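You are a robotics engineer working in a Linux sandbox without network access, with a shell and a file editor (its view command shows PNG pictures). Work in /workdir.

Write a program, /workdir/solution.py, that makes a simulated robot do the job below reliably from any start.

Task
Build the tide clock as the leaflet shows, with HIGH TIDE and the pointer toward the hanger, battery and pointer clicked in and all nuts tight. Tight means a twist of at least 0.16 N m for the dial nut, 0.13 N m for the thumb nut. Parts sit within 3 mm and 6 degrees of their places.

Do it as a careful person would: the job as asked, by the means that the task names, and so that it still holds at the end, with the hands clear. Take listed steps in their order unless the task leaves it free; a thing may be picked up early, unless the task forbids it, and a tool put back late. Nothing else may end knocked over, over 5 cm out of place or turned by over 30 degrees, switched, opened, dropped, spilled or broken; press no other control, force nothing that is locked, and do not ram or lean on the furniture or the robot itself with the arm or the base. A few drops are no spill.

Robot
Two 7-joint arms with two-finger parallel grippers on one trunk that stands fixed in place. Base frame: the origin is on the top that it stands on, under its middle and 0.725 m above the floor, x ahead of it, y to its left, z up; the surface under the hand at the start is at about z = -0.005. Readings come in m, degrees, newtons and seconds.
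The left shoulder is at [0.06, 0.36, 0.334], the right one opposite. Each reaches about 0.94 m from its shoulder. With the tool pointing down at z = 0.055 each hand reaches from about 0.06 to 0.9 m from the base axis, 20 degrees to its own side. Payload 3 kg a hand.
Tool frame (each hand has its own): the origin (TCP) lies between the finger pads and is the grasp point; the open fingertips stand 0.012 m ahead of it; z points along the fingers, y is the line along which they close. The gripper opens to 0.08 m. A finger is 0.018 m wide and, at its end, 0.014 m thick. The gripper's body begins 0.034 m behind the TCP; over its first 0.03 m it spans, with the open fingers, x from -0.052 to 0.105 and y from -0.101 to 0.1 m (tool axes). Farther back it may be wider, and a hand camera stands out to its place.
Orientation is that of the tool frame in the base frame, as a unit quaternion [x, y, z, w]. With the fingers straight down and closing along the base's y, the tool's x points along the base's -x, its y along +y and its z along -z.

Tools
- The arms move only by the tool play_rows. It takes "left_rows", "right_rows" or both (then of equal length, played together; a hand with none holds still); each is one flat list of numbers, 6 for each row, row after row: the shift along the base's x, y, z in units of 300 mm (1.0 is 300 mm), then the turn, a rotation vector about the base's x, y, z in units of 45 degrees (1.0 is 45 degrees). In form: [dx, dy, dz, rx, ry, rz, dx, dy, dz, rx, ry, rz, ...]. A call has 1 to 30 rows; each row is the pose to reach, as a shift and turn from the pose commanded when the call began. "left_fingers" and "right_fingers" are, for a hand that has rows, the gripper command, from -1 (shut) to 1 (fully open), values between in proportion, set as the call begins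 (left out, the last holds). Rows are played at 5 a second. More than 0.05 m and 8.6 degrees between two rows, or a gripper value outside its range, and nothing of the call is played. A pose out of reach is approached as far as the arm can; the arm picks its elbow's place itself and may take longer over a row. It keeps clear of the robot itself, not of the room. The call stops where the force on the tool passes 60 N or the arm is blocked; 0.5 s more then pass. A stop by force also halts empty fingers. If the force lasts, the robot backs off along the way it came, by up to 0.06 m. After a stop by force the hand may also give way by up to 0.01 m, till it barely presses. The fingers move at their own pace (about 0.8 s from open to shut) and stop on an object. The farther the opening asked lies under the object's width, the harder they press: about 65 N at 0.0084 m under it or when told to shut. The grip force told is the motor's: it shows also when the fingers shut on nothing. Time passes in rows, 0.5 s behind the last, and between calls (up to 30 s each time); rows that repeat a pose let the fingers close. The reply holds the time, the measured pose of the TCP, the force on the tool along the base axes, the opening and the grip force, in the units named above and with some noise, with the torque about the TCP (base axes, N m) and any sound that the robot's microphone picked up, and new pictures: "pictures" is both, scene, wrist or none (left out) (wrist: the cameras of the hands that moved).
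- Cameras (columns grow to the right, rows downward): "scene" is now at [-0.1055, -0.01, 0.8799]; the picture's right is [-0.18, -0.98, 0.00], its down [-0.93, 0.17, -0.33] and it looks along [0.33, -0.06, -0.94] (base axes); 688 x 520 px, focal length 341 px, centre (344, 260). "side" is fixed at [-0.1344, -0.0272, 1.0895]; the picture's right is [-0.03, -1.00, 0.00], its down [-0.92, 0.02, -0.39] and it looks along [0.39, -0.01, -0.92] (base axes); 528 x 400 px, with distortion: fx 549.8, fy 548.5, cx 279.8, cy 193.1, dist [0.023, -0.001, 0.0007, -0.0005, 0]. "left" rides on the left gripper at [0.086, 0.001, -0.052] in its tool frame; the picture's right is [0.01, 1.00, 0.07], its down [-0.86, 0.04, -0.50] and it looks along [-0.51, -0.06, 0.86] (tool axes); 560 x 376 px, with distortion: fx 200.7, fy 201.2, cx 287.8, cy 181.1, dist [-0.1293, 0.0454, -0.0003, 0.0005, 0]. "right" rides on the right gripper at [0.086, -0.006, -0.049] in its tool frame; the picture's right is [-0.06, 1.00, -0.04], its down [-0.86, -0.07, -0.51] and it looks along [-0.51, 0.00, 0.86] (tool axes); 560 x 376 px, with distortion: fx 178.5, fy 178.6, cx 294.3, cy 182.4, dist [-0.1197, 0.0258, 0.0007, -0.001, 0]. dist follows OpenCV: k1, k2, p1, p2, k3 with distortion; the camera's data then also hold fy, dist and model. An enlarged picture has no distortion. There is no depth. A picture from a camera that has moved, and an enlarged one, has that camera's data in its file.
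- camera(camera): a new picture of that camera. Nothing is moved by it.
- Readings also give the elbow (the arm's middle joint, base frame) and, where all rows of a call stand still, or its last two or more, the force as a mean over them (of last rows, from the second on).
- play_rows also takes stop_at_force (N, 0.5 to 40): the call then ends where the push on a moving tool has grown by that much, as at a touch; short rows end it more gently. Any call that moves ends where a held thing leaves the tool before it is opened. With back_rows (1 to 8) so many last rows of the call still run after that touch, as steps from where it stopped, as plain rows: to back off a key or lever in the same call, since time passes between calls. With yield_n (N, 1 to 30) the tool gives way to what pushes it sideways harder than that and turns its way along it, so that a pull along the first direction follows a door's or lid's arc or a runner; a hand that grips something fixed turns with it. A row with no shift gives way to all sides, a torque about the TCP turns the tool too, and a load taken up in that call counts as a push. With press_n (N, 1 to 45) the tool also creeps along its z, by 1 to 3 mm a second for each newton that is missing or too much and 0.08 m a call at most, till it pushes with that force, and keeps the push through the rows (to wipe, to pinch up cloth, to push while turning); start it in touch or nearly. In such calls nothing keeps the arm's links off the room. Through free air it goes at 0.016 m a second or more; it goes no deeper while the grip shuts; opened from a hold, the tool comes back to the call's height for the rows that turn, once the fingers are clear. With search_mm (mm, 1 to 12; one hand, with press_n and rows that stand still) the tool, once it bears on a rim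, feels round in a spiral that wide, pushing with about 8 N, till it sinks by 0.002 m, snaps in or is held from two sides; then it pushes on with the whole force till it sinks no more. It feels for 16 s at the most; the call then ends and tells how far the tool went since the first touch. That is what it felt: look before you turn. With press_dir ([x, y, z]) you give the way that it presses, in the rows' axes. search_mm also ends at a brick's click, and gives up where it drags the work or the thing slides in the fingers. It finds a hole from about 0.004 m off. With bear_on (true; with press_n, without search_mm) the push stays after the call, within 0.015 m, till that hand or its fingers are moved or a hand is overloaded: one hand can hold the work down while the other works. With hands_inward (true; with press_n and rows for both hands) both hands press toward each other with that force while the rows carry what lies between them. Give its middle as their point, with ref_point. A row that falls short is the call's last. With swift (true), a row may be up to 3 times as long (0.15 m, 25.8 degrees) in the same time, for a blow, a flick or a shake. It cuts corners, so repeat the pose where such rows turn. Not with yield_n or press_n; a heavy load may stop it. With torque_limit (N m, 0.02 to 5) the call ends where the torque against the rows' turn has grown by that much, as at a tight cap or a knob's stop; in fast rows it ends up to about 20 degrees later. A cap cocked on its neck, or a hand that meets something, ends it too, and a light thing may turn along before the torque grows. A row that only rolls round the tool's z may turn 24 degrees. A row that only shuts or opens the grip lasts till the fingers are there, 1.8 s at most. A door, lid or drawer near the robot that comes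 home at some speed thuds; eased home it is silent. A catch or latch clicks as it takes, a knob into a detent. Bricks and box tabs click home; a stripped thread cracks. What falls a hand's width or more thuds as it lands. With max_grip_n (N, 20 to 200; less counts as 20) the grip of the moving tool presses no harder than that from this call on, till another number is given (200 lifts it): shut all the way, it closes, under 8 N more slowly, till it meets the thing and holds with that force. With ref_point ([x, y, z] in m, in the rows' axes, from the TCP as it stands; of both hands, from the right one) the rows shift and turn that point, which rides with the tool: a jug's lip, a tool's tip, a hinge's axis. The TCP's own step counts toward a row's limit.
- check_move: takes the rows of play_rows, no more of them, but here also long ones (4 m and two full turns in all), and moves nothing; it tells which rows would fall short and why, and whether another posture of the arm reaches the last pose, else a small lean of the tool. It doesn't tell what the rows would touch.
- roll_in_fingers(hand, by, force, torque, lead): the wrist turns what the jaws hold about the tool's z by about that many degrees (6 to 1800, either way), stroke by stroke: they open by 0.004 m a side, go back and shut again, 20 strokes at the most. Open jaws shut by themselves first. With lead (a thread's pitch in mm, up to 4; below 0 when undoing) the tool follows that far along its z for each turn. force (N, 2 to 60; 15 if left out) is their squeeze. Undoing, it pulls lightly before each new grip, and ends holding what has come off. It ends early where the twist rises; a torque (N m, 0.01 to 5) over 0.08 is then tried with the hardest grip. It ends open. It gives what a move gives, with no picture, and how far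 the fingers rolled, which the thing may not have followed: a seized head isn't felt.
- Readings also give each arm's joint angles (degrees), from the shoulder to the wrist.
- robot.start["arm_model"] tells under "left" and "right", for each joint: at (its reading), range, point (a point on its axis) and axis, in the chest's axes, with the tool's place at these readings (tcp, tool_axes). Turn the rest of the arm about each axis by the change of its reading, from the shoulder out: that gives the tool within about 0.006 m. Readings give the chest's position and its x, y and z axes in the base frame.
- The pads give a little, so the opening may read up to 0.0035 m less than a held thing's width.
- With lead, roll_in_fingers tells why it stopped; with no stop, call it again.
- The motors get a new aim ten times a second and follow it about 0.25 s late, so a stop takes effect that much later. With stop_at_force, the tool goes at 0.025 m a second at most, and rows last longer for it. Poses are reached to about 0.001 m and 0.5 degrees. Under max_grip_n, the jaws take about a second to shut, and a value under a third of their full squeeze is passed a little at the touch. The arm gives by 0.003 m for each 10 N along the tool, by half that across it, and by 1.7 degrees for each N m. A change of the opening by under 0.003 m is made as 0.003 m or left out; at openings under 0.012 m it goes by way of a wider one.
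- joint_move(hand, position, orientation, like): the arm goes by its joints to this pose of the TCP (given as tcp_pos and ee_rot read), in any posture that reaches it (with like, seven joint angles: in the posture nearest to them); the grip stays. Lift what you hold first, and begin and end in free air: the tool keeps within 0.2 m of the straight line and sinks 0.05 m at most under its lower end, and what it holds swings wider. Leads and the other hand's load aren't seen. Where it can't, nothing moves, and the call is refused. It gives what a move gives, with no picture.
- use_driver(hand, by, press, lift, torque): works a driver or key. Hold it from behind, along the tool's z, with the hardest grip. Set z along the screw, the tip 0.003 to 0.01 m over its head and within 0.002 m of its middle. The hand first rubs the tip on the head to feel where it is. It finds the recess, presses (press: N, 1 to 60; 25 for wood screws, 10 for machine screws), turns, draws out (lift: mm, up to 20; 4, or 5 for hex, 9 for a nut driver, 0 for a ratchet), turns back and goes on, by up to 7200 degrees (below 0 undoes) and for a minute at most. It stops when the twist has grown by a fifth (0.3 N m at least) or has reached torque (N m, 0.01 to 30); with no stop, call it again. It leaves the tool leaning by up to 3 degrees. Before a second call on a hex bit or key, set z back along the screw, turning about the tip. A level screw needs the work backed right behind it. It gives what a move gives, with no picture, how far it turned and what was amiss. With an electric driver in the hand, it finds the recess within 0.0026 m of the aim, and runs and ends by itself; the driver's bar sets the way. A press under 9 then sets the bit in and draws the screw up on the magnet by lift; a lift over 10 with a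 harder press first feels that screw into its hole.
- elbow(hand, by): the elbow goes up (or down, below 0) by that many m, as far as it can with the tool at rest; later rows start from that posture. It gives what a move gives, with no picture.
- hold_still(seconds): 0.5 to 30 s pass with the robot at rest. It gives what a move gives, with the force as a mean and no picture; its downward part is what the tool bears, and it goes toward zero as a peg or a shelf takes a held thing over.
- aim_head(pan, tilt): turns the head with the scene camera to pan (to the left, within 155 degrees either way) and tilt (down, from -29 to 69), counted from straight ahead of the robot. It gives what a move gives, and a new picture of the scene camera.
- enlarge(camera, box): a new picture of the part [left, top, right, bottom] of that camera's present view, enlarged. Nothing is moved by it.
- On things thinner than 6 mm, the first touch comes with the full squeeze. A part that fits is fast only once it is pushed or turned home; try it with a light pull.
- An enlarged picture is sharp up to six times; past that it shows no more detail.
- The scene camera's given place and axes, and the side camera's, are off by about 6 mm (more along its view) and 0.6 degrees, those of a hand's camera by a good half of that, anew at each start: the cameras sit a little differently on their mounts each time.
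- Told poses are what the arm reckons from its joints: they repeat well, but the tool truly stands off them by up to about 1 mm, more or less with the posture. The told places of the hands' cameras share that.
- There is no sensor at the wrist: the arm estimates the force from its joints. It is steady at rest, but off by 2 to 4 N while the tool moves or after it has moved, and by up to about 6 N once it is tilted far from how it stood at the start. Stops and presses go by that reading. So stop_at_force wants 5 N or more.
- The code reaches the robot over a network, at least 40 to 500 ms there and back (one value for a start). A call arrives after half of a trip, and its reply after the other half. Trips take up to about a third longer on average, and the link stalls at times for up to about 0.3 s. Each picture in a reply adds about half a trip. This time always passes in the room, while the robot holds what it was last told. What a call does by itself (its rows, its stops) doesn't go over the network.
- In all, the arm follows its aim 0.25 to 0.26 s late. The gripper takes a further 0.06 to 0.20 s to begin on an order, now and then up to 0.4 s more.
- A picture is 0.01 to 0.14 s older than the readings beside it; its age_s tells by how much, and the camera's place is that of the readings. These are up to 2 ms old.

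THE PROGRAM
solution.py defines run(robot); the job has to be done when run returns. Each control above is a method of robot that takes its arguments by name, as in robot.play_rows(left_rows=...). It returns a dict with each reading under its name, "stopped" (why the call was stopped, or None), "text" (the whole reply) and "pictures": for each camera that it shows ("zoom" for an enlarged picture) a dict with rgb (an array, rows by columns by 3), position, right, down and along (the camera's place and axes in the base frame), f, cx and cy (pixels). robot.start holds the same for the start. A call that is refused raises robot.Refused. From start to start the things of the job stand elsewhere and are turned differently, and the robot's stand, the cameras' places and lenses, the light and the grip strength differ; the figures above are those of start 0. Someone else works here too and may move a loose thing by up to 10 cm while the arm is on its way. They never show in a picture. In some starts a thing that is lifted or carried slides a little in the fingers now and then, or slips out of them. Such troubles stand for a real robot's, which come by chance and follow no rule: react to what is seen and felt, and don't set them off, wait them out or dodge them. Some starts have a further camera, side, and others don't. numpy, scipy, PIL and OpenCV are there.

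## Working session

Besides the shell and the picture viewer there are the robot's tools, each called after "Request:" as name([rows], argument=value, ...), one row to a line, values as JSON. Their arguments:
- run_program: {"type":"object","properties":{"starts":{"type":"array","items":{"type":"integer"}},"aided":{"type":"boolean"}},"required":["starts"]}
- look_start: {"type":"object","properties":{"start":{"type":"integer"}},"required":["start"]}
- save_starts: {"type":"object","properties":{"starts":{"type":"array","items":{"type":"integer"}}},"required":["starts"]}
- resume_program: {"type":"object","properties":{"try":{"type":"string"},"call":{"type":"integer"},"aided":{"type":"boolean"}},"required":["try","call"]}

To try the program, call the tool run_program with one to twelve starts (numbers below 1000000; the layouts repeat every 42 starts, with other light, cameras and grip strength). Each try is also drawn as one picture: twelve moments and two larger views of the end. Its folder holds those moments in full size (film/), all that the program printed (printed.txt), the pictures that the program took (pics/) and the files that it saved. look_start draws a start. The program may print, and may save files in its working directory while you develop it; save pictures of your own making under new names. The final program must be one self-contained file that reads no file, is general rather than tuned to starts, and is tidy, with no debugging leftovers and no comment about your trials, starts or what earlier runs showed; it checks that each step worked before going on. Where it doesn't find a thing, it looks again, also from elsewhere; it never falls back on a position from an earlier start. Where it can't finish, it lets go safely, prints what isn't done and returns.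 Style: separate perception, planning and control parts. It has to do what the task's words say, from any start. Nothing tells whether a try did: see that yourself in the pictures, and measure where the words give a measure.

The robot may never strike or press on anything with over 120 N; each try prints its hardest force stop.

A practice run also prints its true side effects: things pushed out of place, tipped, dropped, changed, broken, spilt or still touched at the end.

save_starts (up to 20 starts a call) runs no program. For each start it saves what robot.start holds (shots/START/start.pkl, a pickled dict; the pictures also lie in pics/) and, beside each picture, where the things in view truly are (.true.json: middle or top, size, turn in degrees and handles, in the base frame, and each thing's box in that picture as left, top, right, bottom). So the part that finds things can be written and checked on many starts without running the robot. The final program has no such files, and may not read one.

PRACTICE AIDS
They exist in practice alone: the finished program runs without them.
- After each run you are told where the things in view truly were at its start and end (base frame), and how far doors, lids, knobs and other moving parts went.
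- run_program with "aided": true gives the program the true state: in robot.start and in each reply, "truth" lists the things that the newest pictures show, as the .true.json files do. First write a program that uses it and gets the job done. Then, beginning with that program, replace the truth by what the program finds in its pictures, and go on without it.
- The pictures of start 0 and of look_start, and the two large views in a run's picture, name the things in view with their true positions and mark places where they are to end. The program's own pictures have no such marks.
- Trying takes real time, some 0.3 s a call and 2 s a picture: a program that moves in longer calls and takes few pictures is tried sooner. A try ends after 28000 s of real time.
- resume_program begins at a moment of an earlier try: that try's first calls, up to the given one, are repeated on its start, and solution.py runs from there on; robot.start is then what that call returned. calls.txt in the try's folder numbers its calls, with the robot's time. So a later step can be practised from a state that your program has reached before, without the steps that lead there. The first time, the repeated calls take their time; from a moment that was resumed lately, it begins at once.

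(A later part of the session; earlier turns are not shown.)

```bash
cd /workdir; cat src/h_plan.py src/k_arm.py
```

```text
# ======================================================================================
# Planning: looks, grips and strokes
# ======================================================================================

FETCH_PITCHES = (0, 20, 35, 48, 51, 54, -10, -21, -30)
SLACK_TO_TAKE, SLACK_TO_LEAVE = 9 * MM, 4 * MM


def tool_pose(body, grip):
    """The tool's pose for a grip; a pitched hand holds with the lower corners of its pads."""
    R = pointing_down(grip.yaw, grip.pitch)
    pad = vec(-5.5 * np.sign(grip.pitch), 0, 9) * MM
    above_tips = (3 * abs(R[2, 2]) + 3.5 * abs(R[2, 0])) * MM
    return body.pose @ Pose(vec(*grip.spot) * body.size * MM + UP * above_tips - R @ pad, R)


def column(room, pose, bulk):
    """Poses from one near the table straight up to the height of travel."""
    top = max(room.travel_height(pose, bulk) - pose.p[2], 0.0)
    return [pose.raised(height) for height in (0, min(top, 0.012), min(top, 0.03), top)]


def effort(room, hand, poses, bulk, handled=None, roomy=0.006):
    """How awkward some tool poses are for an arm: 0 if easy and roomy, endless if they cannot be had."""
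    postures = [Posture(hand, pose) for pose in poses]
    if not all(posture.possible for posture in postures):
        return math.inf
    gap = room.clearance(hand, poses, bulk, handled)
    return max(posture.strain for posture in postures) + 2 * max(0.0, 1 - gap / roomy) if gap > 0 else math.inf


@dataclass
class Move:
    """A thing is to be taken with a grip to a goal, which is in the clock or else on the table."""
    hand: str
    grip: Grip
    thing: Thing
    goal: Body
    into_clock: bool
    cost: float

    @property
    def key(self):
        return self.hand, self.grip, self.into_clock

    @property
    def width(self):
        return self.grip.width * self.goal.size * MM

    @property
    def taking(self):
        return tool_pose(self.thing.body, self.grip)

    @property
    def laden(self):
        return Bulk(self.width, self.thing.body.at(self.taking.inverse() @ self.thing.body.pose))

    def fills(self, opening):
        """Whether fingers that shut to an opening have the thing between them."""
        return max(self.width - 4.5 * MM, 1 * MM) < opening < self.width + 2.5 * MM


def grip_effort(room, hand, body, grip, slack, handled, roomy):
    bulk = Bulk(grip.width * body.size * MM + slack)
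    return effort(room, hand, column(room, tool_pose(body, grip), bulk), bulk, handled, roomy)


def moves_into_clock(room, thing, seat):
    """Ways to put a thing straight into its seat."""
    goal = room.seated(seat).at_height(room.height(seat.landing))
    goals = [goal.swung(angle) for angle in range(0, 360, thing.kind.symmetry or 15)]
    body, known, moves = thing.body, {}, []
    cramp = {hand: fastening_effort(room, hand, seat) for hand in HANDS}
    for hand, grip in itertools.product(HANDS, thing.lie.grips):
        taking = grip.cost + cramp[hand] + grip_effort(room, hand, body, grip, SLACK_TO_TAKE, thing, 0.008)
        if taking == math.inf:
            continue
        options, twist = [], Posture(hand, tool_pose(body, grip)).twist
        for target in goals:
            pose = tool_pose(target, grip)
            key = (hand, *pose.p.round(3), round(pose.yaw))
            if key not in known:
                known[key] = grip_effort(room, hand, target, grip, SLACK_TO_LEAVE, thing, 0.004), Posture(hand, pose).twist
            leaving, end_twist = known[key]
            options.append(Move(hand, grip, thing, target, True, taking + leaving + abs(end_twist - twist) / 900))
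        moves.append(min(options, key=lambda move: move.cost))
    return [move for move in moves if move.cost < math.inf]


def free_places(room, hand, thing):
    """Places on the table with room for a thing and the fingers round it, the best for an arm first."""
    places = room.table.places(0.02)
    places = places[room.table.covers(places, thing.body.radius + 0.03) & (places[:, 0] > 0.14)]
    bodies = room.supposing(thing, None).obstacles
    gaps = np.min([body.distance(places + UP * 0.002, 0.3) for body in bodies], axis=0) - thing.body.radius
    stretch = {side: np.abs(np.linalg.norm((places - SHOULDERS[side])[:, :2], axis=1) - 0.5) for side in HANDS}
    merit = np.minimum(gaps, 0.05) - np.maximum(stretch[hand] - 0.14, 0) - 0.05 * sum(stretch.values())
    merit[gaps < 0.008] = -np.inf
    while merit.max() > -np.inf:
        best = places[merit.argmax()]
        merit[np.linalg.norm(places - best, axis=1) < 0.06] = -np.inf
        yield best


def resting_places(room, hand, thing, grip):
    """Bodies as which a thing held with a grip can be set on the table, the best first."""
    awkward = []
    for place in itertools.islice(free_places(room, hand, thing), 12):
        easy = bearing(place - SHOULDERS[hand]) + 180 - grip.yaw
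        for angle in (0, 40, -40, 80, -80, 120, -120, 180):
            body = thing.body.at(Pose.upright(place, easy + angle))
            if grip.righting:
                body = body.swung(grip.righting, axis=body.pose.R[:, 1])
                body = body.shifted(UP * (room.level - body.edges[:, 2].min()))
            cost = grip_effort(room, hand, body, grip, SLACK_TO_TAKE, thing, 0.012)
            if cost < 1.0:
                yield body
            elif cost < 2.5:
                awkward.append(body)
    yield from awkward


def settled(room, kind, body):
    """The body of a thing once it has been let go on the table."""
    return Body(kind.shape, Pose.upright(body.pose.p, body.pose.yaw).at_height(room.level), body.size)


def moves_to_table(room, thing, serves):
    """Ways to set a thing down, on its feet, at some place that serves a purpose, as judged on the room it leaves."""
    holds = []
    for hand, plain in itertools.product(HANDS, thing.lie.spare_grips or thing.lie.grips):
        for grip in [plain] if plain.righting else [replace(plain, pitch=pitch) for pitch in FETCH_PITCHES]:
            cost = abs(grip.pitch) / 40 + grip_effort(room, hand, thing.body, grip, SLACK_TO_TAKE, thing, 0.008)
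            if cost < math.inf:
                holds.append((cost, hand, grip))
    for cost, hand, grip in sorted(holds, key=lambda hold: hold[0]):
        for body in itertools.islice(resting_places(room, hand, thing, grip), 12):
            if grip.righting or serves(room.supposing(thing, settled(room, thing.kind, body))):
                yield Move(hand, grip, thing, body, False, cost)
                break


def moves_to_fetch(room, thing, seat):
    """Ways to fetch a thing out of an awkward place to one from which it can be put into its seat."""
    return moves_to_table(room, thing, lambda after: moves_into_clock(after, after.loose[-1], seat))


def moves_to_make_room(room, thing, seat):
    """Ways to take aside another loose thing that keeps the hands from this one."""
    def serves(after):
        return moves_into_clock(after, thing, seat) or any(moves_to_fetch(after, thing, seat))

    for other in room.loose:
        if other is not thing and other.body.distance(thing.body.edges, 0.2).min() < 0.15 and serves(room.supposing(other, None)):
            yield from moves_to_table(room, other, serves)


def viewpoints(room, hand, camera, body, like, bulk, distance, slant):
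    """Tool poses from which a hand's camera sees a whole body, best at a slant from above and turned like a given one."""
    centre = (body.edges.min(axis=0) + body.edges.max(axis=0)) / 2
    radius = np.linalg.norm(body.edges - centre, axis=1).max() + 0.012
    distance = distance or max(0.14, 1.8 * radius)
    spare = max(0.0, camera.half_angle - math.degrees(math.atan2(radius, distance)))
    wanted, options = Posture(hand, like), []
    for angle, pitch, further in itertools.product(range(-180, 180, 30), (0, 20, 35, 48, -20), (1.0, 1.4)):
        R = pointing_down(wanted.yaw + angle, pitch)
        for aside in {float(np.clip(30 - pitch - slant, -spare, spare)), 0.0}:
            sight = R @ turn((0, aside, 0)) @ camera.mount.R[:, 2]
            eye = centre - sight * distance * further
            pose = Pose(eye - R @ camera.mount.p, R)
            posture = Posture(hand, pose)
            cost = (abs(math.degrees(math.acos(-sight[2])) - slant) / 40 + abs(posture.twist - wanted.twist) / 120
                    + 2 * (further - 1) + np.linalg.norm(posture.lean - wanted.lean) / 25 + posture.strain)
            line = np.linspace(centre + UP * 0.01, eye, 16)
            if posture.possible and all(fixture.distance(line).min() > 0 for fixture in room.fixtures):
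                options.append((cost, pose))
    for _, pose in sorted(options, key=lambda option: option[0]):
        if pose.p[2] > room.level + 0.04 and room.clearance(hand, column(room, pose, bulk), bulk) > 0.012:
            yield pose


def poses_to_press(room, hand, point, yaws):
    """Tool poses that put the shut fingertips on a point of the clock, the best first."""
    poses = [Pose(point + UP * FINGERTIP, pointing_down(yaw)) for yaw in yaws]
    costs = [effort(room, hand, column(room, pose, Bulk(0)), Bulk(0), room.clock) + k / 50 for k, pose in enumerate(poses)]
    return [poses[k] for k in np.argsort(costs) if costs[k] < math.inf]


def stroke_range(room, hand, point, opening):
    """The widest run of tool yaws, as its lowest and highest, through which a hand can roll about a point."""
    middle = bearing(point - SHOULDERS[hand]) + MIDDLE_TWIST[hand]
    yaws = middle + np.arange(-150, 151, 7.5)

    def clear(yaw):
        pose = Pose(point, pointing_down(yaw))
        return Posture(hand, pose).possible and room.clearance(hand, [pose], Bulk(opening), room.clock) > 0.002

    runs = [list(run) for free, run in itertools.groupby(yaws, clear) if free]
    run = max(runs, key=len, default=[middle])
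    return run[0], run[-1]


def fastening_effort(room, hand, seat):
    """How awkward it is for a hand to fasten a part: a folded arm feels forces badly, and a nut wants long strokes."""
    grip = seat.kind.grips[0]
    pose = tool_pose(room.seated(seat), grip)
    folded = min(max(0.0, 0.29 - Posture(hand, pose).stretch) / 0.025, 2.5)
    if seat.kind not in NUTS:
        return folded / 2
    low, high = stroke_range(room, hand, pose.p, grip.width * room.size * MM + SLACK_TO_TAKE)
    return folded + max(0.0, 150 - (high - low)) / 30 if high - low >= 60 else math.inf


# ======================================================================================
# Control: arms and cameras
# ======================================================================================

GIVE = vec(0.15, 0.15, 0.3) * MM  # how far an arm with its tool pointing down yields for each newton
TOUCH_FORCE, GUARD_FORCE = 6.0, 10.0
ROLL_STEP = 23.5


class Setback(Exception):
    """A step did not work out and may be tried again."""


class Camera:
    """A camera on a carrier. error is how it truly sits on its mount, tone how the table looks to it."""

    def __init__(self, robot, name, picture, carrier):
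        self.robot, self.name = robot, name
        self.mount = carrier.inverse() @ camera_pose(picture)
        self.frame = vec(*picture["rgb"].shape[1::-1])
        self.focal, self.centre = picture["f"], vec(picture["cx"], picture["cy"])
        self.bend = picture.get("dist", (0, 0))[:2]
        self.half_angle = math.degrees(math.atan2(min(self.centre[1], self.frame[1] - self.centre[1]), self.focal))
        self.error = np.zeros(6)
        self.tone = None

    def box(self, carrier, points, margin):
        """The part of the picture that holds some points and a margin round them."""
        local = (carrier @ self.mount).local(points)
        depth = np.maximum(local[:, 2:], 0.03)
        flat = local[:, :2] / depth
        square = np.minimum((flat ** 2).sum(axis=1, keepdims=True), 2.5)
        pixels = flat * (1 + self.bend[0] * square + self.bend[1] * square ** 2) * self.focal + self.centre
        low = np.clip((pixels - margin * self.focal / depth).min(axis=0), 0, self.frame)
        high = np.clip((pixels + margin * self.focal / depth).max(axis=0), 0, self.frame)
        sides = self.frame * max(*((high - low) / self.frame), 1 / 6)
        corner = np.clip((low + high - sides) / 2, 0, self.frame - sides)
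        return *corner, *(corner + sides)

    def look(self, carrier, points=None, margin=0.0, screens=()):
        box = (0, 0, *self.frame) if points is None else self.box(carrier, points, margin)
        reply = self.robot.enlarge(camera=self.name, box=[int(value) for value in box])
        return View(reply["pictures"]["zoom"], self.error, screens)


def encode(start, poses):
    """Poses as the robot's rows, counted from a commanded pose; turns run on past half a circle."""
    rows, last = [], np.zeros(3)
    for pose in poses:
        rotvec = turn_between(start.R, pose.R)
        other = rotvec - 360 * unit(rotvec)
        last = other if np.linalg.norm(other - last) < np.linalg.norm(rotvec - last) else rotvec
        rows += [*((pose.p - start.p) / 0.3), *(last / 45)]
    return [float(value) for value in rows]


class Arm:
    """One arm with its gripper and camera. aim is the pose last commanded, pose the one last measured.

    load is the thing in the fingers, with its body placed in the tool frame.
    """

    def __init__(self, robot, hand, room):
        self.robot, self.hand, self.room = robot, hand, room
        self.heard_click = False
        self.read(robot.start)
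        self.aim = self.pose
        self.camera = Camera(robot, hand, robot.start["pictures"][hand], self.pose)
        self.load = None
        self.parked = False
        self.calibrated = False

    def read(self, reply):
        self.pose = Pose(vec(*reply[self.hand + "_tcp_pos"]), Rotation.from_quat(reply[self.hand + "_ee_rot"]).as_matrix())
        self.elbow = vec(*reply[self.hand + "_elbow"])
        self.force = vec(*reply[self.hand + "_ft_force"])
        self.twist = reply[self.hand + "_ft_torque"][2]
        self.opening = reply[self.hand + "_grip_width"]
        self.heard_click |= any(line.startswith("heard") and ("snap" in line or "click" in line)
                                for line in reply["text"].splitlines())

    @property
    def bulk(self):
        return Bulk(self.opening, self.load and self.load.body)

    @property
    def fingers(self):
        return Body(draw_fingers(round(self.opening / MM)), self.pose)

    @property
    def carried(self):
        return self.load.body.at(self.pose @ self.load.body.pose)

    @property
    def elbow_room(self):
        return self.room.walls.distance(self.elbow[None], 1.0)[0]

    def look(self, points=None, margin=0.0):
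        return self.camera.look(self.pose, points, margin, [self.fingers, self.carried] if self.load else [self.fingers])

    def reaches(self, poses):
        """Whether the robot says that it can follow these rows from where it stands."""
        lowest = int(np.argmin([pose.p[2] for pose in poses]))
        picks = sorted({lowest, *np.linspace(len(poses) - 1, 0, 29).round().astype(int)})
        try:
            reply = self.robot.check_move(**{self.hand + "_rows": encode(self.aim, [poses[k] for k in picks])})
        except self.robot.Refused:
            return False
        return "fall short" not in reply["text"]

    def play(self, poses, opening=None, **options):
        """Plays one call of rows and tells why it stopped early, if it did."""
        options[self.hand + "_rows"] = encode(self.aim, poses)
        if opening is not None:
            options[self.hand + "_fingers"] = float(np.clip(opening / 0.04 - 1, -1, 1))
        reply = self.robot.play_rows(**options)
        self.read(reply)
        self.parked = False
        stopped = reply["stopped"]
        if stopped and "row's line" in stopped:
            way = unit(poses[-1].p - self.aim.p)
            self.aim = Pose(self.aim.p + way * (way @ (self.pose.p - self.aim.p)), poses[-1].R)
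        elif stopped or "out of reach" in reply["text"]:
            self.aim = self.pose
        else:
            self.aim = poses[-1]
        return stopped

    def set_fingers(self, opening):
        self.play([self.aim], opening)

    def raise_elbow(self):
        """Brings back an elbow that has drifted aside."""
        posture = Posture(self.hand, self.aim)
        aside = abs((self.elbow - posture.shoulder) @ heading(posture.swing + 90))
        if aside > (0.04 if self.elbow_room < 0.3 else 0.12):
            self.read(self.robot.elbow(hand=self.hand, by=0.3))

    def follow(self, poses, opening=None, **options):
        """Moves through free air."""
        stopped = self.play(poses, opening, **options)
        if stopped or np.linalg.norm(self.pose.p - poses[-1].p) > 0.006:
            raise Setback(f"the {self.hand} hand did not get through: {stopped or 'out of reach'}")

    def go(self, goal, opening=None):
        """Moves in a straight line; unless that is upward, slowly and ready to stop at a touch."""
        guard = {} if goal.p[2] > self.aim.p[2] + 0.002 else {"stop_at_force": GUARD_FORCE}
        self.follow(straight(self.aim, goal, 0.025), opening, **guard)

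    def way(self, goal, bulk, then=()):
        """Rows that lead to a pose clear of the room, if the robot can follow them and some more."""
        routes = itertools.islice(self.room.routes(self.hand, self.aim, goal, bulk), 6)
        return next((rows for rows in routes if self.reaches([*rows, *then])), None)

    def walk(self, rows, opening=None):
        """Follows rows through free air, in short legs while the elbow is near a wall."""
        while rows:
            count = int(np.clip((self.elbow_room - 0.12) / 0.02, 4, 24))
            self.follow(rows[:count], opening)
            rows = rows[count:]
            if rows:
                self.raise_elbow()

    def travel(self, goal, opening=None, then=()):
        """Goes to a pose by a clear way from which some more rows can be followed; tells if there was such a way."""
        if len(straight(self.aim.at_height(goal.p[2]), goal, 3 * MM)) > 1 or opening is not None:
            self.raise_elbow()
            bulk = replace(self.bulk, opening=max(self.opening, opening or 0))
            rows = self.way(goal, bulk, then)
            if not rows:
                return False
            above = goal.at_height(max(goal.p[2], self.room.travel_height(goal, bulk)))
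            rows = [row for row in rows if flat_distance(row.p, goal.p) > 1e-5 or row.p[2] > above.p[2] - 1e-5]
            self.walk([*rows, above], opening)
        if abs(goal.p[2] - self.aim.p[2]) > 0.5 * MM:
            self.go(goal)
        return True

    def rise(self, extra=0.0):
        """Goes straight up to the height of travel, or as far as the arm can."""
        height = self.room.travel_height(self.aim, self.bulk) + extra
        stopped = height > self.aim.p[2] and self.play(straight(self.aim, self.aim.at_height(height), 0.025))
        if stopped:
            raise Setback(f"the {self.hand} hand was stopped on its way up: {stopped}")

    def swing_to(self, pose):
        """Goes a short way by the joints, to the posture with the elbow straight up."""
        posture, side = Posture(self.hand, pose), np.sign(SHOULDERS[self.hand][1])
        like = vec(-side * posture.swing, -10, 0, 121, 0, 70, side * (posture.yaw - posture.swing - 180))
        reply = self.robot.joint_move(hand=self.hand, position=pose.p.tolist(), like=like.tolist(),
                                      orientation=Rotation.from_matrix(pose.R).as_quat().tolist())
        self.read(reply)
        self.aim = self.pose if reply["stopped"] else pose
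        if reply["stopped"]:
            raise Setback(f"the {self.hand} arm did not get through: {reply['stopped']}")

    def park(self):
        """Takes the arm out of the way of the other one and of the head's view."""
        if self.parked:
            return
        self.raise_elbow()
        rows = next(filter(None, (self.way(place, self.bulk) for place in self.room.parking_places(self.hand))), None)
        if not rows:
            raise Setback(f"the {self.hand} arm finds no way to its parking place")
        low = sum(row.p[2] < 0.22 for row in rows)
        self.walk(rows[:low])
        for pose in reversed(rows[low:][::-4]):
            self.swing_to(pose)
        self.parked = True

    def bear_down(self, force):
        """Aims so far under the tool that the arm's give presses with a force; tells whether something bears it."""
        depth = force * GIVE[2]
        self.play(straight(self.aim, self.aim.at_height(self.pose.p[2] - depth), 2 * MM))
        return self.pose.p[2] - self.aim.p[2] > 0.55 * depth

    def push(self, force, unloaded):
        """Shifts the aim until the tool pushes with a force, counted from the reading that it gave unloaded."""
        start = self.pose.p
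        for _ in range(3):
            missing = force - (unloaded - self.force)
            missing[np.abs(missing) < 3] = 0
            if not missing.any() or np.linalg.norm(self.pose.p - start) > 1.5 * MM:
                return
            if self.play(straight(self.aim, self.aim.shifted(np.clip(missing, -25, 25) * GIVE), 2 * MM)):
                return

    def ease_off(self):
        """Takes the push off the tool, so that it does not spring forward when it lets go."""
        if np.linalg.norm(self.aim.p - self.pose.p) > 5 * MM:
            self.play([Pose(self.pose.p, self.aim.R)])
        self.play([Pose(self.pose.p, self.aim.R)])

    def feel_down(self, z, step=1.5 * MM):
        """Lowers the tool gently toward a height, and tells whether it came to bear on something."""
        for _ in range(12):
            if self.aim.p[2] < z + 0.1 * MM:
                return False
            stopped = self.play(straight(self.aim, self.aim.at_height(z), step)[:30], stop_at_force=TOUCH_FORCE)
            if stopped and "force" not in stopped:
                raise Setback(f"the {self.hand} hand was stopped on its way down: {stopped}")
            if (stopped or self.pose.p[2] > self.aim.p[2] + 0.8 * MM) and self.bear_down(TOUCH_FORCE):
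                return True
        raise Setback(f"the {self.hand} hand cannot get low enough")

    def roll(self, angle, opening=None, end=None):
        """Rolls the upright tool, anticlockwise from above; it may open first, and go on to a point afterwards."""
        count = max(math.ceil(abs(angle) / ROLL_STEP), 1)
        rows = [self.aim.nudged(vec(0, 0, 0, 0, 0, angle * (k + 1) / count)) for k in range(count)]
        stopped = self.play([self.aim, self.aim, *rows, Pose(end, rows[-1].R)] if opening else rows, opening)
        if stopped:
            raise Setback(f"the {self.hand} hand was stopped while turning: {stopped}")
```

```bash
cd /workdir; cat src/m_look.py src/n_screw.py
```

```text
# ======================================================================================
# Control: looking
# ======================================================================================

HEAD_TILES = list(itertools.product(((-0.1, 0.36), (0.26, 0.78)), ((-0.68, 0.08), (-0.08, 0.64))))
OUT_OF_THE_HEADS_SIGHT = [(0.19, -0.47), (0.33, -0.54), (0.11, 0.0), (0.19, 0.47), (0.33, 0.54)]
SEARCH_DISC = Shape().circle(100, 0, 16).tube(0, 100, 0, 1)


class Lookout:
    """Takes the pictures that keep the room's map true, and lets one arm at a time into the room.

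    doubts are sightings that led to nothing, and handled are the kinds of things that a hand may have tipped over.
    """

    def __init__(self, robot, room, arms):
        self.robot, self.room, self.arms = robot, room, arms
        self.head = None
        self.doubts = []
        self.handled = set()

    def colours(self, camera, view, screens=()):
        room = self.room
        places = room.table.places(0.008)
        places = places[view.shows(view.project(places))]
        for body in room.obstacles:
            places = places[body.distance(places + UP * 0.002) > 0.012]
        if len(places) > 20:
            camera.tone = main_tone(tones(view.sample(view.project(places))), camera.tone)
        tone = main_tone(tones(view.smooth[::8, ::8]).reshape(-1, 3)) if camera.tone is None else camera.tone
        return Colours(view, tone, [*room.fixtures, *screens])

    def missing(self, kind):
        wanted = 1 if kind is REST else sum(seat.kind is kind and seat not in self.room.fitted for seat in SEATS)
        return wanted - sum(thing.kind is kind for thing in self.room.loose)

    def gather(self, pictures):
        """Adds the missing loose things that some pictures show, the large ones first and tipped ones last."""
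        room, places = self.room, self.room.table.places(0.003)
        places = places[room.leaflet.distance(places + UP * 0.002) > 0.01]
        rounds = [(kind, [kind], 0.5) for kind in KINDS] + [(kind, kind.tipped, 0.6) for kind in self.handled if kind.tipped]
        for kind, lies, least in rounds:
            if self.missing(kind) <= 0:
                continue
            seen = [thing for colours in pictures for thing in spot(kind, lies, colours, places, room.size)]
            for thing, doubt in itertools.product(seen, self.doubts):
                if doubt.kind is kind and flat_distance(doubt.body.pose.p, thing.body.pose.p) < 0.02:
                    thing.score *= 0.85
            while self.missing(kind) > 0 and (best := surest(seen, least)):
                room.loose.append(best)
                seen = [thing for thing in seen if flat_distance(thing.body.pose.p, best.body.pose.p) > 0.015]
                for colours in pictures:
                    colours.hide(best.body)

    def find_clock(self, overview):
        """Finds the case, with whatever is in it, from the head; at first its size is open, too."""
        room = self.room
        kind, sizes = (room.clock.kind, [room.size]) if room.clock else (CASE, [1.0, 0.9, 0.95, 1.05, 1.1])
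        seen = []
        for place in overview.peaks(kind.shape, room.table.places(0.006), sizes[0], 3):
            colours = self.colours(self.head, self.head.look(ORIGIN, place[None], 0.15))
            for size in sizes:
                seen += [(thing, colours.view) for thing in spot(kind, [kind], colours, patch(place, 0.021, 0.003), size, 1)]
            if surest((thing for thing, _ in seen), 0.75):
                break
        clock = surest(thing for thing, _ in seen)
        if not clock:
            raise Setback("the case is not to be seen")
        if not room.clock:
            clock.body = fit(clock.body, [dict(seen)[clock]], freedom(yaw=3, size=0.03), reach=(2, 1, 0.6)).body
        room.clock, room.size = clock, clock.body.size

    def survey(self):
        """Maps the table anew from the head, with both arms out of the way."""
        room = self.room
        for arm in self.arms.values():
            arm.park()
        if not self.head:
            self.head = Camera(self.robot, "scene", self.robot.aim_head(pan=0, tilt=69)["pictures"]["scene"], ORIGIN)
        overview = self.colours(self.head, self.head.look(ORIGIN))
        if not room.leaflet:
            room.leaflet = find_leaflet(overview, room.table)
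            overview.hide(room.leaflet)
        self.find_clock(overview)
        room.loose = []
        self.gather([self.colours(self.head, self.head.look(ORIGIN, lattice(xs, ys, room.level)), [room.clock.body])
                     for xs, ys in HEAD_TILES])

    def search_table(self, kind):
        """Looks over the table with the hands' cameras until a missing thing turns up."""
        room = self.room
        places = np.vstack([[(x, y, room.level) for x, y in OUT_OF_THE_HEADS_SIGHT],
                            *(lattice((0.05, 0.22, 0.39, 0.56), y, room.level) for y in np.arange(-0.54, 0.55, 0.18))])
        for place in places[room.table.covers(places, -0.04)]:
            if any(fixture.distance(place[None] + UP * 0.01)[0] < 0 for fixture in room.fixtures):
                continue
            arm = self.use(nearer_hand(place))
            disc = Body(SEARCH_DISC, Pose(place))
            if self.hover_over(arm, disc, arm.aim):
                self.gather([self.colours(arm.camera, arm.look(disc.edges, 0.02), room.screens())])
            if any(thing.kind is kind for thing in room.loose):
                return

    def find(self, kind):
        if not any(thing.kind is kind for thing in self.room.loose):
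            self.search_table(kind)
        thing = surest((thing for thing in self.room.loose if thing.kind is kind), 0)
        if not thing:
            raise Setback(f"the {kind.name} is nowhere to be seen")
        return thing

    def use(self, hand):
        """Gives the room to one arm."""
        arm = self.arms[hand]
        for other in self.arms.values():
            if other is not arm:
                other.park()
        if not arm.calibrated:
            self.calibrate(arm)
        return arm

    def hover_over(self, arm, body, like, opening=None, distance=None, slant=0):
        bulk = replace(arm.bulk, opening=opening or arm.opening)
        poses = viewpoints(self.room, arm.hand, arm.camera, body, like, bulk, distance, slant)
        return any(arm.travel(pose, opening) for pose in itertools.islice(poses, 10))

    def find_again(self, arm, thing, view, span, least):
        """Tells whether a view shows a thing within a span of its known place with some score, and notes where."""
        room = self.room
        colours = self.colours(arm.camera, view, room.screens(thing))
        kind = thing.kind if arm.calibrated else replace(thing.kind, heights=(0, -7, 7, -14, 14))
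        lies = [kind, *kind.tipped] if kind in self.handled else [kind]
        seen = spot(kind, lies, colours, patch(thing.body.pose.at_height(room.level).p, span, 0.003), room.size, 2)
        found = surest([*seen, confirm(kind, colours, thing.body, (-3, 0, 3) if thing.lie.symmetry else (0,))], least)
        if found:
            thing.body, thing.score = found.body, found.score
        return bool(found)

    def study(self, arm, thing, like, opening=None, distance=None):
        """Looks down on a thing from close by, following it if it has been moved, and returns that view."""
        slant = 0
        for _ in range(4):
            if not self.hover_over(arm, thing.body, like, opening, distance, slant):
                raise Setback(f"the {arm.hand} hand cannot get a look at the {thing.kind.name}")
            view = arm.look(thing.body.edges, 0.022)
            if self.find_again(arm, thing, view, 0.021, 0.45 if thing.kind.symmetry else 0.6):
                return view
            if not self.find_again(arm, thing, arm.look(), 0.135, 0.53):
                if slant:
                    break
                slant, distance = 30, 0.24
        self.doubts.append(thing)
        raise Setback(f"the {thing.kind.name} is not where it was seen")

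    def touch_rim(self, arm):
        """The height at which the shut fingers meet the case's rim, or the ring on it, and that height in the drawing."""
        room = self.room
        drawn = RIM_HEIGHT + sum(seat.kind.shape.height for seat in room.fitted if seat.kind is RING)
        for angle in sorted((90, 270, 45, 135, 225, 315), key=lambda a: abs(wrap(a + room.clock.body.pose.yaw, 180)), reverse=True):
            point = room.clock.body.to_room(74 * heading(angle) + UP * drawn)
            for pose in poses_to_press(room, arm.hand, point, room.clock.body.pose.yaw + angle + vec(0, 180)):
                if arm.travel(pose.raised(0.018), 0.0) and arm.feel_down(pose.p[2] - 0.018):
                    return arm.pose.p[2] - FINGERTIP, drawn
        raise Setback(f"the {arm.hand} hand did not meet the case's rim")

    def calibrate(self, arm):
        """Finds how a hand's camera truly sits, and the table's height and the parts' size, on the case."""
        room, clock = self.room, self.room.clock
        known, views, sightings = clock.body.pose.p, [], []
        middle = bearing(known - SHOULDERS[arm.hand]) + MIDDLE_TWIST[arm.hand]
        sense = np.sign(Posture(arm.hand, arm.aim).twist) or 1
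        for twist, distance in ((110, None), (20, 0.16), (-70, 0.24), (-130, 0.16)):
            views.append(self.study(arm, clock, Pose(known, pointing_down(middle + sense * twist)), 0.0, distance))
            sightings.append(clock.body)
            clock.body = clock.body.at_height(room.level)
        found = fit_camera(sightings, views, room.level, 0.004)
        if not found:
            raise Setback("the pictures of the case do not agree")
        clock.body = found.body
        touched, drawn = self.touch_rim(arm)
        arm.rise()
        found = fit_camera(sightings, [*views, arm.look(clock.body.edges, 0.006)], touched - drawn * found.body.size * MM, 0.0)
        if not found:
            raise Setback("the case does not stand where the hand felt it")
        offset = found.body.pose.p - known
        if any(other.calibrated for other in self.arms.values()) or np.linalg.norm(offset) > 0.025:
            offset = offset * (0, 0, 1)
        room.correct(offset, found.body.size)
        self.head.error = self.head.error + np.r_[offset @ self.head.mount.R, 0, 0, 0]
        clock.body, arm.camera.error, arm.calibrated = found.body, found.camera_error, True

    def fix_clock(self, view, screens, by_movement=False):
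        """Makes the clock's place exact by the edges of the case alone, or of the movement alone."""
        room, clock = self.room, self.room.clock
        pieces = [replace(clock.body, shape=CASE.shape), *(room.seated(seat) for seat in SEATS if seat in room.fitted)]
        guide, turns = (pieces.pop(1), [0]) if by_movement else (pieces.pop(0), [0, -1.5, 1.5])
        found = best_fit([guide.swung(angle) for angle in turns], [view], freedom(xy=0.6 * MM, z=0.5 * MM, yaw=max(turns) / 2),
                         [*screens, *pieces], CLOSE_REACH, bias=0.12)
        if found.score() > 0.45:
            exact = view.slide(found.body, guide.pose.p[2]).pose @ guide.pose.inverse() @ clock.body.pose
            clock.body = clock.body.at(Pose.upright(exact.p, exact.yaw))

    def track_clock(self, arm, screens=()):
        """Tells whether the clock is still about where it was, and notes its exact place."""
        clock = self.room.clock
        view = arm.look(clock.body.edges, 0.006)
        body = search(clock.body, view, 3 * MM, (0, -2, 2), screens, cells=4)
        found = fit(body, [view], freedom(z=1 * MM, yaw=2), screens)
        if found.score() < 0.4:
            return False
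        clock.body = view.slide(found.body, self.room.level)
        self.fix_clock(view, screens)
        return True

    def line_up(self, arm, seat):
        """Measures, in one picture, how the load sits in the fingers and where that stands which is to take it."""
        room, carried, tool = self.room, arm.carried, arm.pose
        view = arm.look(np.vstack([carried.edges, room.seated(seat).edges]), 0.008)
        view.screens, screens = [arm.fingers], [room.clock.body]
        turning = 3 * bool(seat.kind.symmetry)
        found = fit(carried, [view], freedom(xy=0.5 * MM, z=0.5 * MM, tilt=0.5, yaw=turning), screens, CLOSE_REACH)
        if found.score() < 0.7:
            guesses = [search(carried, view, 6 * MM, screens=screens)]
            guesses += [carried.swung(angle, tool.p, axis) for axis in tool.R.T[:2] for angle in (-8, -5, -2.5, 2.5, 5, 8)]
            slid = best_fit(guesses, [view], freedom(xy=2 * MM, z=2 * MM, tilt=3, yaw=turning), screens, pivot=tool.p)
            found = slid if slid.score() > found.score() + 0.1 else found
        if found.score() < 0.35:
            return False
        arm.load.body = carried.at(tool.inverse() @ found.body.pose)
        if found.body.pose.p[2] > room.height(seat.entry):
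            self.fix_clock(view, [found.body], seat.on_shaft)
        return True

    def inspect(self, arm, seat):
        """Looks at a part in the clock, from several sides if need be, and notes how it sits or that it is not there."""
        room = self.room
        for aside in (0, 90, -180):
            self.study(arm, room.clock, arm.aim.nudged(vec(0, 0, 0, 0, 0, aside)))
            self.track_clock(arm, [room.seated(seat)])
            part, screens = room.seated(seat), [room.clock_without(seat)]
            view = arm.look(part.edges, 0.01)
            turns = sorted(range(-18, 19, 3), key=abs) if seat.kind.symmetry else [0]
            found = fit(search(part, view, 3 * MM, turns, screens, cells=6), [view], freedom(z=0.7 * MM, yaw=max(turns)), screens)
            if found.score() > 0.4 and flat_distance(found.body.pose.p, part.pose.p) < 3.5 * MM:
                return room.build_in(seat, view.slide(found.body, part.pose.p[2]))
        room.build_in(seat, None)
        raise Setback(f"the {seat.name} is not in its place")

    def watch_turning(self, arm, seat, most):
        """How far the clock has turned with the nut that the hand is on, in degrees clockwise."""
        room, clock = self.room, self.room.clock
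        body, nut = room.clock_without(seat), room.seated(seat)
        view = arm.look(body.edges, 0.004)
        turns = {0.0, likeliest_turn(body, nut.pose.p, np.arange(4, -most - 6, -1.0), view, [nut])}
        found = max((fit(body.swung(angle, nut.pose.p), [view], freedom(z=1 * MM, yaw=2), [nut], reach)
                     for angle in turns for reach in (WIDE_REACH, CLOSE_REACH)), key=Fit.score)
        if found.share() < 0.3:
            raise Setback("the clock has moved away under the hand")
        clock.body = clock.body.at(view.slide(found.body, room.level).pose)
        return wrap(body.pose.yaw - found.body.pose.yaw)

    def gauge_nut(self, arm, seat):
        """How far the nut between the fingers seems to stand above its seat."""
        room = self.room
        nut, known = room.seated(seat), room.clock_without(seat)
        view = arm.look(nut.edges, 0.016)
        clock = fit(known, [view], freedom(xy=1 * MM), [nut], CLOSE_REACH).body
        guesses = [nut.shifted(clock.pose.p - known.pose.p + UP * rise) for rise in vec(0, -1, 1) * MM]
        found = best_fit(guesses, [view], freedom(xy=0.0, z=1 * MM), [clock], reach=(0.5, 0.3, 0.2))
        return room.gap(seat) + found.body.pose.p[2] - nut.pose.p[2]


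# ======================================================================================
# Control: screwing down a nut
# ======================================================================================

THREAD_PITCH, THREAD_LENGTH = 1.0 * MM, 12 * MM
LAST_GAP = 0.6 * MM  # from this height above its seat a nut is turned in small steps
TIGHTENING_STEP, SMALL_STEP, LARGE_STEP, TIGHTENING_TURN = 10.0, 15.0, 150.0, 55.0
HOLDING_FORCES = {DIAL_NUT: (6.0, 12.0, 20.0), THUMB_NUT: (6.0, 20.0, 34.0, 44.0)}
MOST_TWIST = 0.45


class Screwing:
    """Screws down a nut that sits on its thread.

    Only the table's friction holds the clock. So it starts to turn along when the nut comes down on its seat,
    and from then on the hand presses it onto the table to get the nut tight.
    """

    def __init__(self, lookout, arm, seat, move):
        self.lookout, self.room, self.arm, self.seat, self.move = lookout, lookout.room, arm, seat, move
        self.wide = move.width + SLACK_TO_TAKE
        self.advance, self.first_gaps, self.idle_twists = 0.0, [self.room.gap(seat)], []
        self.span, self.opening, self.unloaded, self.gripped_at = 0.0, arm.opening, arm.force, arm.pose.p

    @property
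    def point(self):
        """Where the tool holds the nut, by what was last seen of it."""
        return tool_pose(self.room.seated(self.seat), self.move.grip).p - UP * min(self.room.gap(self.seat), 0)

    def approach(self):
        arm, point = self.arm, self.point
        start = Pose(point, pointing_down(stroke_range(self.room, arm.hand, point, self.wide)[1]))
        if not arm.travel(start.raised(0.025), self.wide) or arm.feel_down(point[2] + 1 * MM):
            raise Setback(f"the {arm.hand} hand cannot get round the {self.seat.name}")

    def regrip(self):
        """Opens round the nut, rolls back by whole facets and shuts on it again."""
        arm = self.arm
        arm.ease_off()
        point = self.point if flat_distance(self.point, arm.pose.p) > 2.5 * MM else arm.pose.at_height(self.point[2]).p
        low, high = stroke_range(self.room, arm.hand, point, self.wide)
        yaw = Posture(arm.hand, arm.aim).yaw
        back = max((high - yaw + 1) // 45 * 45, 0)
        arm.roll(back, self.wide, point)
        arm.set_fingers(0.0)
        self.span, self.opening, self.unloaded, self.gripped_at = yaw + back - low, arm.opening, arm.force, arm.pose.p
        if not self.move.fills(arm.opening) or self.span < SMALL_STEP:
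            raise Setback(f"the {arm.hand} hand cannot turn the {self.seat.name}")

    def turn(self, angle):
        """Turns the hand clockwise; tells how far the clock went round with it, and whether the fingers slipped."""
        arm = self.arm
        arm.roll(-angle)
        along = self.lookout.watch_turning(arm, self.seat, angle)
        self.span -= angle
        self.advance += (angle - along) / 360 * THREAD_PITCH * self.room.size
        self.room.set_gap(self.seat, np.median(self.first_gaps) - self.advance)
        slipped = abs(arm.opening - self.opening) > 0.5 * MM
        if slipped:
            self.opening = arm.opening
        return along if along > 4.5 else 0.0, slipped

    def run_down(self):
        """Turns the nut, in smaller steps as it nears its seat; tells whether it came to hold against the hand."""
        while self.advance < THREAD_LENGTH:
            if self.span < SMALL_STEP:
                self.regrip()
                self.first_gaps.append(self.lookout.gauge_nut(self.arm, self.seat) + self.advance)
                self.arm.bear_down(HOLDING_FORCES[self.seat.kind][0])
            turns_left = (self.room.gap(self.seat) - LAST_GAP) / THREAD_PITCH
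            resisted = any(self.turn(min(self.span, np.clip(0.4 * 360 * turns_left, SMALL_STEP, LARGE_STEP))))
            self.idle_twists.append(self.arm.twist)
            if resisted:
                return True
        return False

    def tighten(self):
        """Turns the nut on, pressing harder each time the clock turns along; tells whether it held against the hand."""
        arm, forces = self.arm, list(HOLDING_FORCES[self.seat.kind])
        turned, resisted = 0.0, False
        while forces and turned < TIGHTENING_TURN:
            if self.span < TIGHTENING_STEP or np.linalg.norm(arm.pose.p - self.gripped_at) > 1.3 * MM:
                self.regrip()
            inward = (self.room.clock.body.pose.p - arm.pose.p) * (1, 1, 0) / (STUD_X * MM)
            arm.push(forces[0] * (0.2 * inward - UP), self.unloaded)
            along, slipped = self.turn(TIGHTENING_STEP)
            if arm.twist - np.median(self.idle_twists) > MOST_TWIST and resisted:
                break
            turned += TIGHTENING_STEP - along
            resisted = resisted or slipped or along > 0
            if along:
                forces.pop(0)
        return resisted

    def run(self):
        """Tells whether the nut came tight."""
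        if np.linalg.norm(self.arm.pose.p - self.point) > 0.008:
            self.approach()
        while self.run_down():
            if self.tighten():
                return True
        return False
```

```bash
cd /workdir; cat dev/hooks.py dev/st.py dev/x_log.py lg lf; cat dev/ed.py
```

```text
import sys,time,pickle,traceback,os,numpy as np,cv2
SKIP=('left_','right_','chest','head','clock','left joints','right joints')
def go(G,robot,main,stop_on_setback=False):
    log=open('log.txt','w',buffering=1); t0=time.time(); N=[0]; TR={}; depth=[0]; clock=[0]; out=sys.stdout
    def L(*a): print('%3d %4.0f'%(N[0],clock[0]),*a,file=log)
    G['L']=L; G['TR']=TR; G['N']=N
    def P(*a): L('PRINT',*a); print('[%d]'%N[0],*a,file=out)
    G['print']=P
    f3=lambda v,k=1000:'['+' '.join('%.1f'%(x*k) for x in v)+']'
    class Proxy:
        start=robot.start; Refused=robot.Refused
        def __reduce__(s): return (int,())
        def __getattr__(s,name):
            def call(**kw):
                N[0]+=1
                if N[0]>2600 or time.time()-t0>5400: raise RuntimeError('dev limit')
                try: o=getattr(robot,name)(**kw)
                except robot.Refused as e: L('  . REFUSED',name,e); raise
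                clock[0]=o.get('clock',clock[0])
                if o.get('truth') is not None: TR[N[0]]=o['truth']
                h=kw.get('hand') or next((h for h in('left','right') if h+'_rows' in kw),None)
                ex=' | '.join(l for l in o['text'].split('\n') if not l.startswith(SKIP)).replace("the force on the tool changed by as much as was asked; the commanded pose now lies on the row's line, as far along as the tool got",'FORCE')
                if name=='check_move': L('  . check',h,'ok' if 'every row' in ex else ex[:260])
                elif h: L('  .',name[:5],h[0],len(kw.get(h+'_rows',()))//6,f3(o[h+'_tcp_pos']),'F',f3(o[h+'_ft_force'],1),'Tz',o[h+'_ft_torque'][2],'w%.1f'%(o[h+'_grip_width']*1e3),'q',np.round(o[h+'_joint angles']).astype(int).tolist(),ex[:200])
                else: L('  .',name,kw.get('camera',''))
                return o
            return call
    fits=[]; _fit=G['fit']
    def fit(body,views,free,screens=(),*a,**k):
        F=_fit(body,views,free,screens,*a,**k); fits.append((F,views,list(screens),body)); return F
    G['fit']=fit; _best=G['best_fit']
    def best_fit(*a,**k):
        i=len(fits); F=_best(*a,**k); fits[i:]=[x for x in fits[i:] if x[0] is F]; return F
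    G['best_fit']=best_fit
    _look=G['Camera'].look
    def look(s,*a,**k): v=_look(s,*a,**k); v.n=N[0]; return v
    G['Camera'].look=look
    OFF={'case':('wooden clock case',-21),'movement':('clock movement',4),'dial':('tide dial',0),'ring':('porthole ring',0),'battery':('clock battery',0),'dial nut':('dial nut',0),'pointer':('clock pointer',-17),'thumb nut':('thumb nut',0)}
    def kindname(b): return next((k.name for k in G['KINDS'] if any(l.shape is b.shape for l in (k,*k.tipped))),'leaflet' if b.shape is G['LEAFLET'] else 'case')
    def err(b,n=None):
        name=kindname(b)
        if name not in OFF or not TR: return ''
        T=[t for k in ([n] if n in TR else sorted(TR)[-5:]) for t in TR[k] if t['name']==OFF[name][0]]
        if not T: return 'no-truth'
        d=lambda t:b.pose.p-np.array([*(np.array(t['centre'])+G['heading'](t['yaw']+90)*OFF[name][1]*b.size*.001)[:2],t['centre'][2]-.007*b.size if name=='battery' else t['foot_top_z'][0]])
        t=min(T,key=lambda t:np.linalg.norm(d(t))); sym=0 if 'nut' in name else 180 if name=='ring' else 360
        return 'ERR'+f3(d(t))+(' y%.1f'%G['wrap'](b.pose.yaw-t['yaw'],sym) if sym else '')+(' truetilt%d'%t['tilt'] if t['tilt'] else '')
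    G['err']=err
    def show(b): return '%s %s yaw%.1f'%(kindname(b)+'*'*any(l.shape is b.shape for k in G['KINDS'] for l in k.tipped),f3(b.pose.p),b.pose.yaw)+(' tilt%.1f'%b.pose.tilt if b.pose.tilt>0.01 else '')
    def save(tag,F):
        os.makedirs('ov',exist_ok=True); ims={}
        for f,views,screens,_ in F:
            for v in views:
                im=ims.setdefault(getattr(v,'n',0),cv2.resize(v.rgb,None,fx=1.5,fy=1.5,interpolation=cv2.INTER_CUBIC))
                t=G['Trace'](f.body,v,screens)
                if len(t.index):
                    for p,q in zip(t.pixels,t.nearest_edges(.0003)[1]):
                        c=((p+0.5)*1.5-0.5)*16; cv2.circle(im,(int(c[0]),int(c[1])),18,(0,255,0) if q>0.4 else (255,0,255),-1,cv2.LINE_AA,4)
        for n,im in ims.items(): cv2.imwrite('ov_%03d_%s.jpg'%(n,tag),im[...,::-1],[1,88])
    def hook(owner,name,mode):
        f=owner[name] if isinstance(owner,dict) else getattr(owner,name)
        def w(*a,**k):
            i=len(fits)
            if mode=='step': L('>>',name,*[getattr(x,'name',None) or getattr(getattr(x,'kind',None),'name','') for x in a[1:]],getattr(getattr(a[0],'seat',0),'name',''),'real%.0f'%(time.time()-t0))
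            if name=='fit_part':
                B=a[0]; G['BUILDER']=B
                class Pk(pickle.Pickler):
                    def persistent_id(s,o): return ids.get(id(o))
                ids={id(o):k for k,o in consts().items()}; Pk(open('state_%d.pkl'%N[0],'wb')).dump((B,a[1]))
            r=None
            try: r=f(*a,**k); return r
            finally:
                F=fits[i:]
                if name=='inspect': F=[x for x in F if kindname(x[0].body)!='case']
                if mode=='fits':
                    for x,v,_,b0 in F: L(' ',name,show(x.body),'d',f3(x.body.pose.p-b0.pose.p),'sc%.2f n%d'%(x.score(),len(x.trust)),err(x.body,v[-1].n))
                    save(name,F)
                if name=='find_again':
                    th=a[2]; L(' ',name,r,show(th.body),'sc%.2f'%th.score,err(th.body,a[3].n)); save(name,[x for x in F if x[0].body is th.body] or F[-1:])
                if name=='gather':
                    for th in a[0].room.things: L('  seen',show(th.body),'sc%.2f'%th.score,err(th.body))
                if name=='calibrate':
                    L('  calib',a[1].hand,f3(a[1].camera.error[:3]),np.round(a[1].camera.error[3:],2),'size%.4f level%.1f'%(a[0].room.size,a[0].room.level*1e3),['%.2f'%x[0].score() for x in F[-8:]],err(a[0].room.clock.body)); save(name,[x for x in F if len(x[1])>2][-1:])
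                if name=='choose' and r: m=r[0]; L('  move',m.hand,'clock' if m.into_clock else 'table',np.round(m.grip.spot,1),m.grip.yaw,'pitch',m.grip.pitch,'cost%.2f'%m.cost)
                if name in('gauge_nut','watch_turning','tighten','push_home'): L('  =',name,r if r is None or isinstance(r,(bool,np.bool_)) else '%.2f'%(r*(1e3 if name=='gauge_nut' else 1)))
                if name=='run_down': L('  = run_stroke',r,'gap %.2f'%(a[0].room.gap(a[0].seat)*1e3))
                if name=='lower_into' and a[1].load: L('  landed at %.2f'%a[0].room.clock.body.to_drawing(a[1].carried.pose.p)[2],'off',f3(a[1].carried.pose.p-a[0].room.seated(a[2]).pose.p))
                if name=='fit_part': del fits[:]
        if isinstance(owner,dict): owner[name]=w
        else: setattr(owner,name,w)
    proxy=Proxy()
    def consts():
        C={'robot':proxy}
        for k,o in G.items():
            if isinstance(o,type) and o.__module__==G['Pose'].__module__: C[k]=o
        for k in (G['CASE'],*G['KINDS']): C['kind '+k.name]=k; C['shape '+k.name]=k.shape
        for k in G['KINDS']:
            for i,l in enumerate(k.tipped): C['lie%d '%i+k.name]=l.shape
        for s in G['SEATS']: C['seat '+s.name]=s
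        return C
    def restore(path):
        C=consts()
        class U(pickle.Unpickler):
            def persistent_load(s,k): return C[k]
        N[0]=int(path.split('_')[-1][:-4]); return U(open(path,'rb')).load()
    G['restore']=restore
    for n in('track_clock','line_up','inspect','watch_turning','gauge_nut'): hook(G['Lookout'],n,'fits')
    hook(G,'triangulate','fits')
    for n in('find_again','gather'): hook(G['Lookout'],n,'')
    for n in('survey','search_table','calibrate','study'): hook(G['Lookout'],n,'step')
    for n in('fit_part','choose','take','set_down','bring_over','lower_into','press_in','push_home','straighten','free_hands'):
        if hasattr(G['Builder'],n): hook(G['Builder'],n,'step')
    for n in('run','run_down','tighten'): hook(G['Screwing'],n,'step')
    try: main(proxy)
    except Exception: L(traceback.format_exc()); P(traceback.format_exc()[-250:])
    L('END real%.0f'%(time.time()-t0)); pickle.dump(TR,open('truth.pkl','wb'))
from lib import *
def consts():
    G=globals(); C={'robot':None}
    for k,o in G.items():
        if isinstance(o,type): C[k]=o
    for k in (CASE,*KINDS): C['kind '+k.name]=k; C['shape '+k.name]=k.shape
    for s in SEATS: C['seat '+s.name]=s
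    return C
def restore(run,n):
    C=consts()
    class U(pickle.Unpickler):
        def persistent_load(s,k): return C[k]
    return U(open(f'/workdir/runs/{run}/state_{n}.pkl','rb')).load()
def pics(run):
    """my call number -> (camera, file)"""
    ns=[(int(l.split()[0]),l.split()[-1]) for l in open(f'/workdir/runs/{run}/log.txt') if '. enlarge' in l]
    fs=sorted(glob.glob(f'/workdir/runs/{run}/pics/*zoom.png'),key=lambda f:int(os.path.basename(f).split('_')[0]))
    assert len(ns)==len(fs),(len(ns),len(fs))
    return {n:(c,f) for (n,c),f in zip(ns,fs)}
def getview(run,n,B):
    c,f=pics(run)[n]; cam=B.lookout.head if c=='scene' else B.arms[c].camera
    v=View(loadpic(f),cam.error); v.n=n
    v.tool=v.told@cam.mount.inverse(); v.screens=[]
    if c!='scene':
        w=[float(l.split(' w')[1].split()[0]) for l in open(f'/workdir/runs/{run}/log.txt') if ' Tz ' in l and int(l.split()[0])<n and l.split()[4]==c[0]][-1]
        v.screens=[Body(draw_fingers(round(w)),v.tool)]
    return v
def truths(run,n,s):
    T=pickle.load(open(f'/workdir/runs/{run}/truth.pkl','rb'))[n]
    return [truebody(t,s) for t in T if t['name'] in NAMES]
_run=run
def run(robot):
    import sys; sys.path.insert(0,'/workdir/dev')
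    import hooks
    hooks.go(globals(),robot,_run)
#!/bin/bash
f=$(ls -d /workdir/runs/$1*/ | head -1)log.txt
awk -v a=${2:-0} -v b=${3:-99999} '$1>=a && $1<=b' $f | if [ -z "$4" ]; then grep -v '   \. \|inspect case'; else sed 's/ q \[[^]]*\]//'; fi | cut -c1-${W:-170}
#!/bin/bash
awk -v a=$2 -v b=$3 '$1>=a && $1<=b' /workdir/runs/$1/log.txt | grep -v 'seen\|enlarge' | sed 's/hand would fall short//; s/the arm would //; s/play_ //; s/ (the readings are from after the stop)//; s/; the commanded pose is now the measured one//; s/another posture of the arm reaches the last pose/ALT/; s/approached as far as the arm can//' | if [ -z "$Q" ]; then sed 's/ q \[[^]]*\]//'; else cat; fi | cut -c1-${W:-170}
def sub(p,a,b):
    p='/workdir/src/'+p if '/' not in p else p
    s=open(p).read(); assert s.count(a)==1,(p,s.count(a),a); open(p,'w').write(s.replace(a,b))
def between(p,a,b,new):
    p='/workdir/src/'+p if '/' not in p else p
    s=open(p).read(); i=s.index(a); j=s.index(b,i+1) if b else len(s); open(p,'w').write(s[:i]+new+s[j:])
```

```bash
cd /workdir; ./lg 038_start10 | grep -n -i "setback" | head -20; ./lg 038_start39 | grep -n -i "setback" | head -20
```

```text
78:120  153 PRINT Setback: the dial is no longer under the hand
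526:679  714 PRINT Setback: no hand can get at the thumb nut
539:763  748 PRINT Setback: no hand can get at the thumb nut
552:847  782 PRINT Setback: no hand can get at the thumb nut
565:943  815 PRINT Setback: no hand can get at the thumb nut
87:428  406 PRINT Setback: no hand can get at the battery
103:485  447 PRINT Setback: no hand can get at the battery
119:553  485 PRINT Setback: no hand can get at the battery
135:620  526 PRINT Setback: no hand can get at the battery
```

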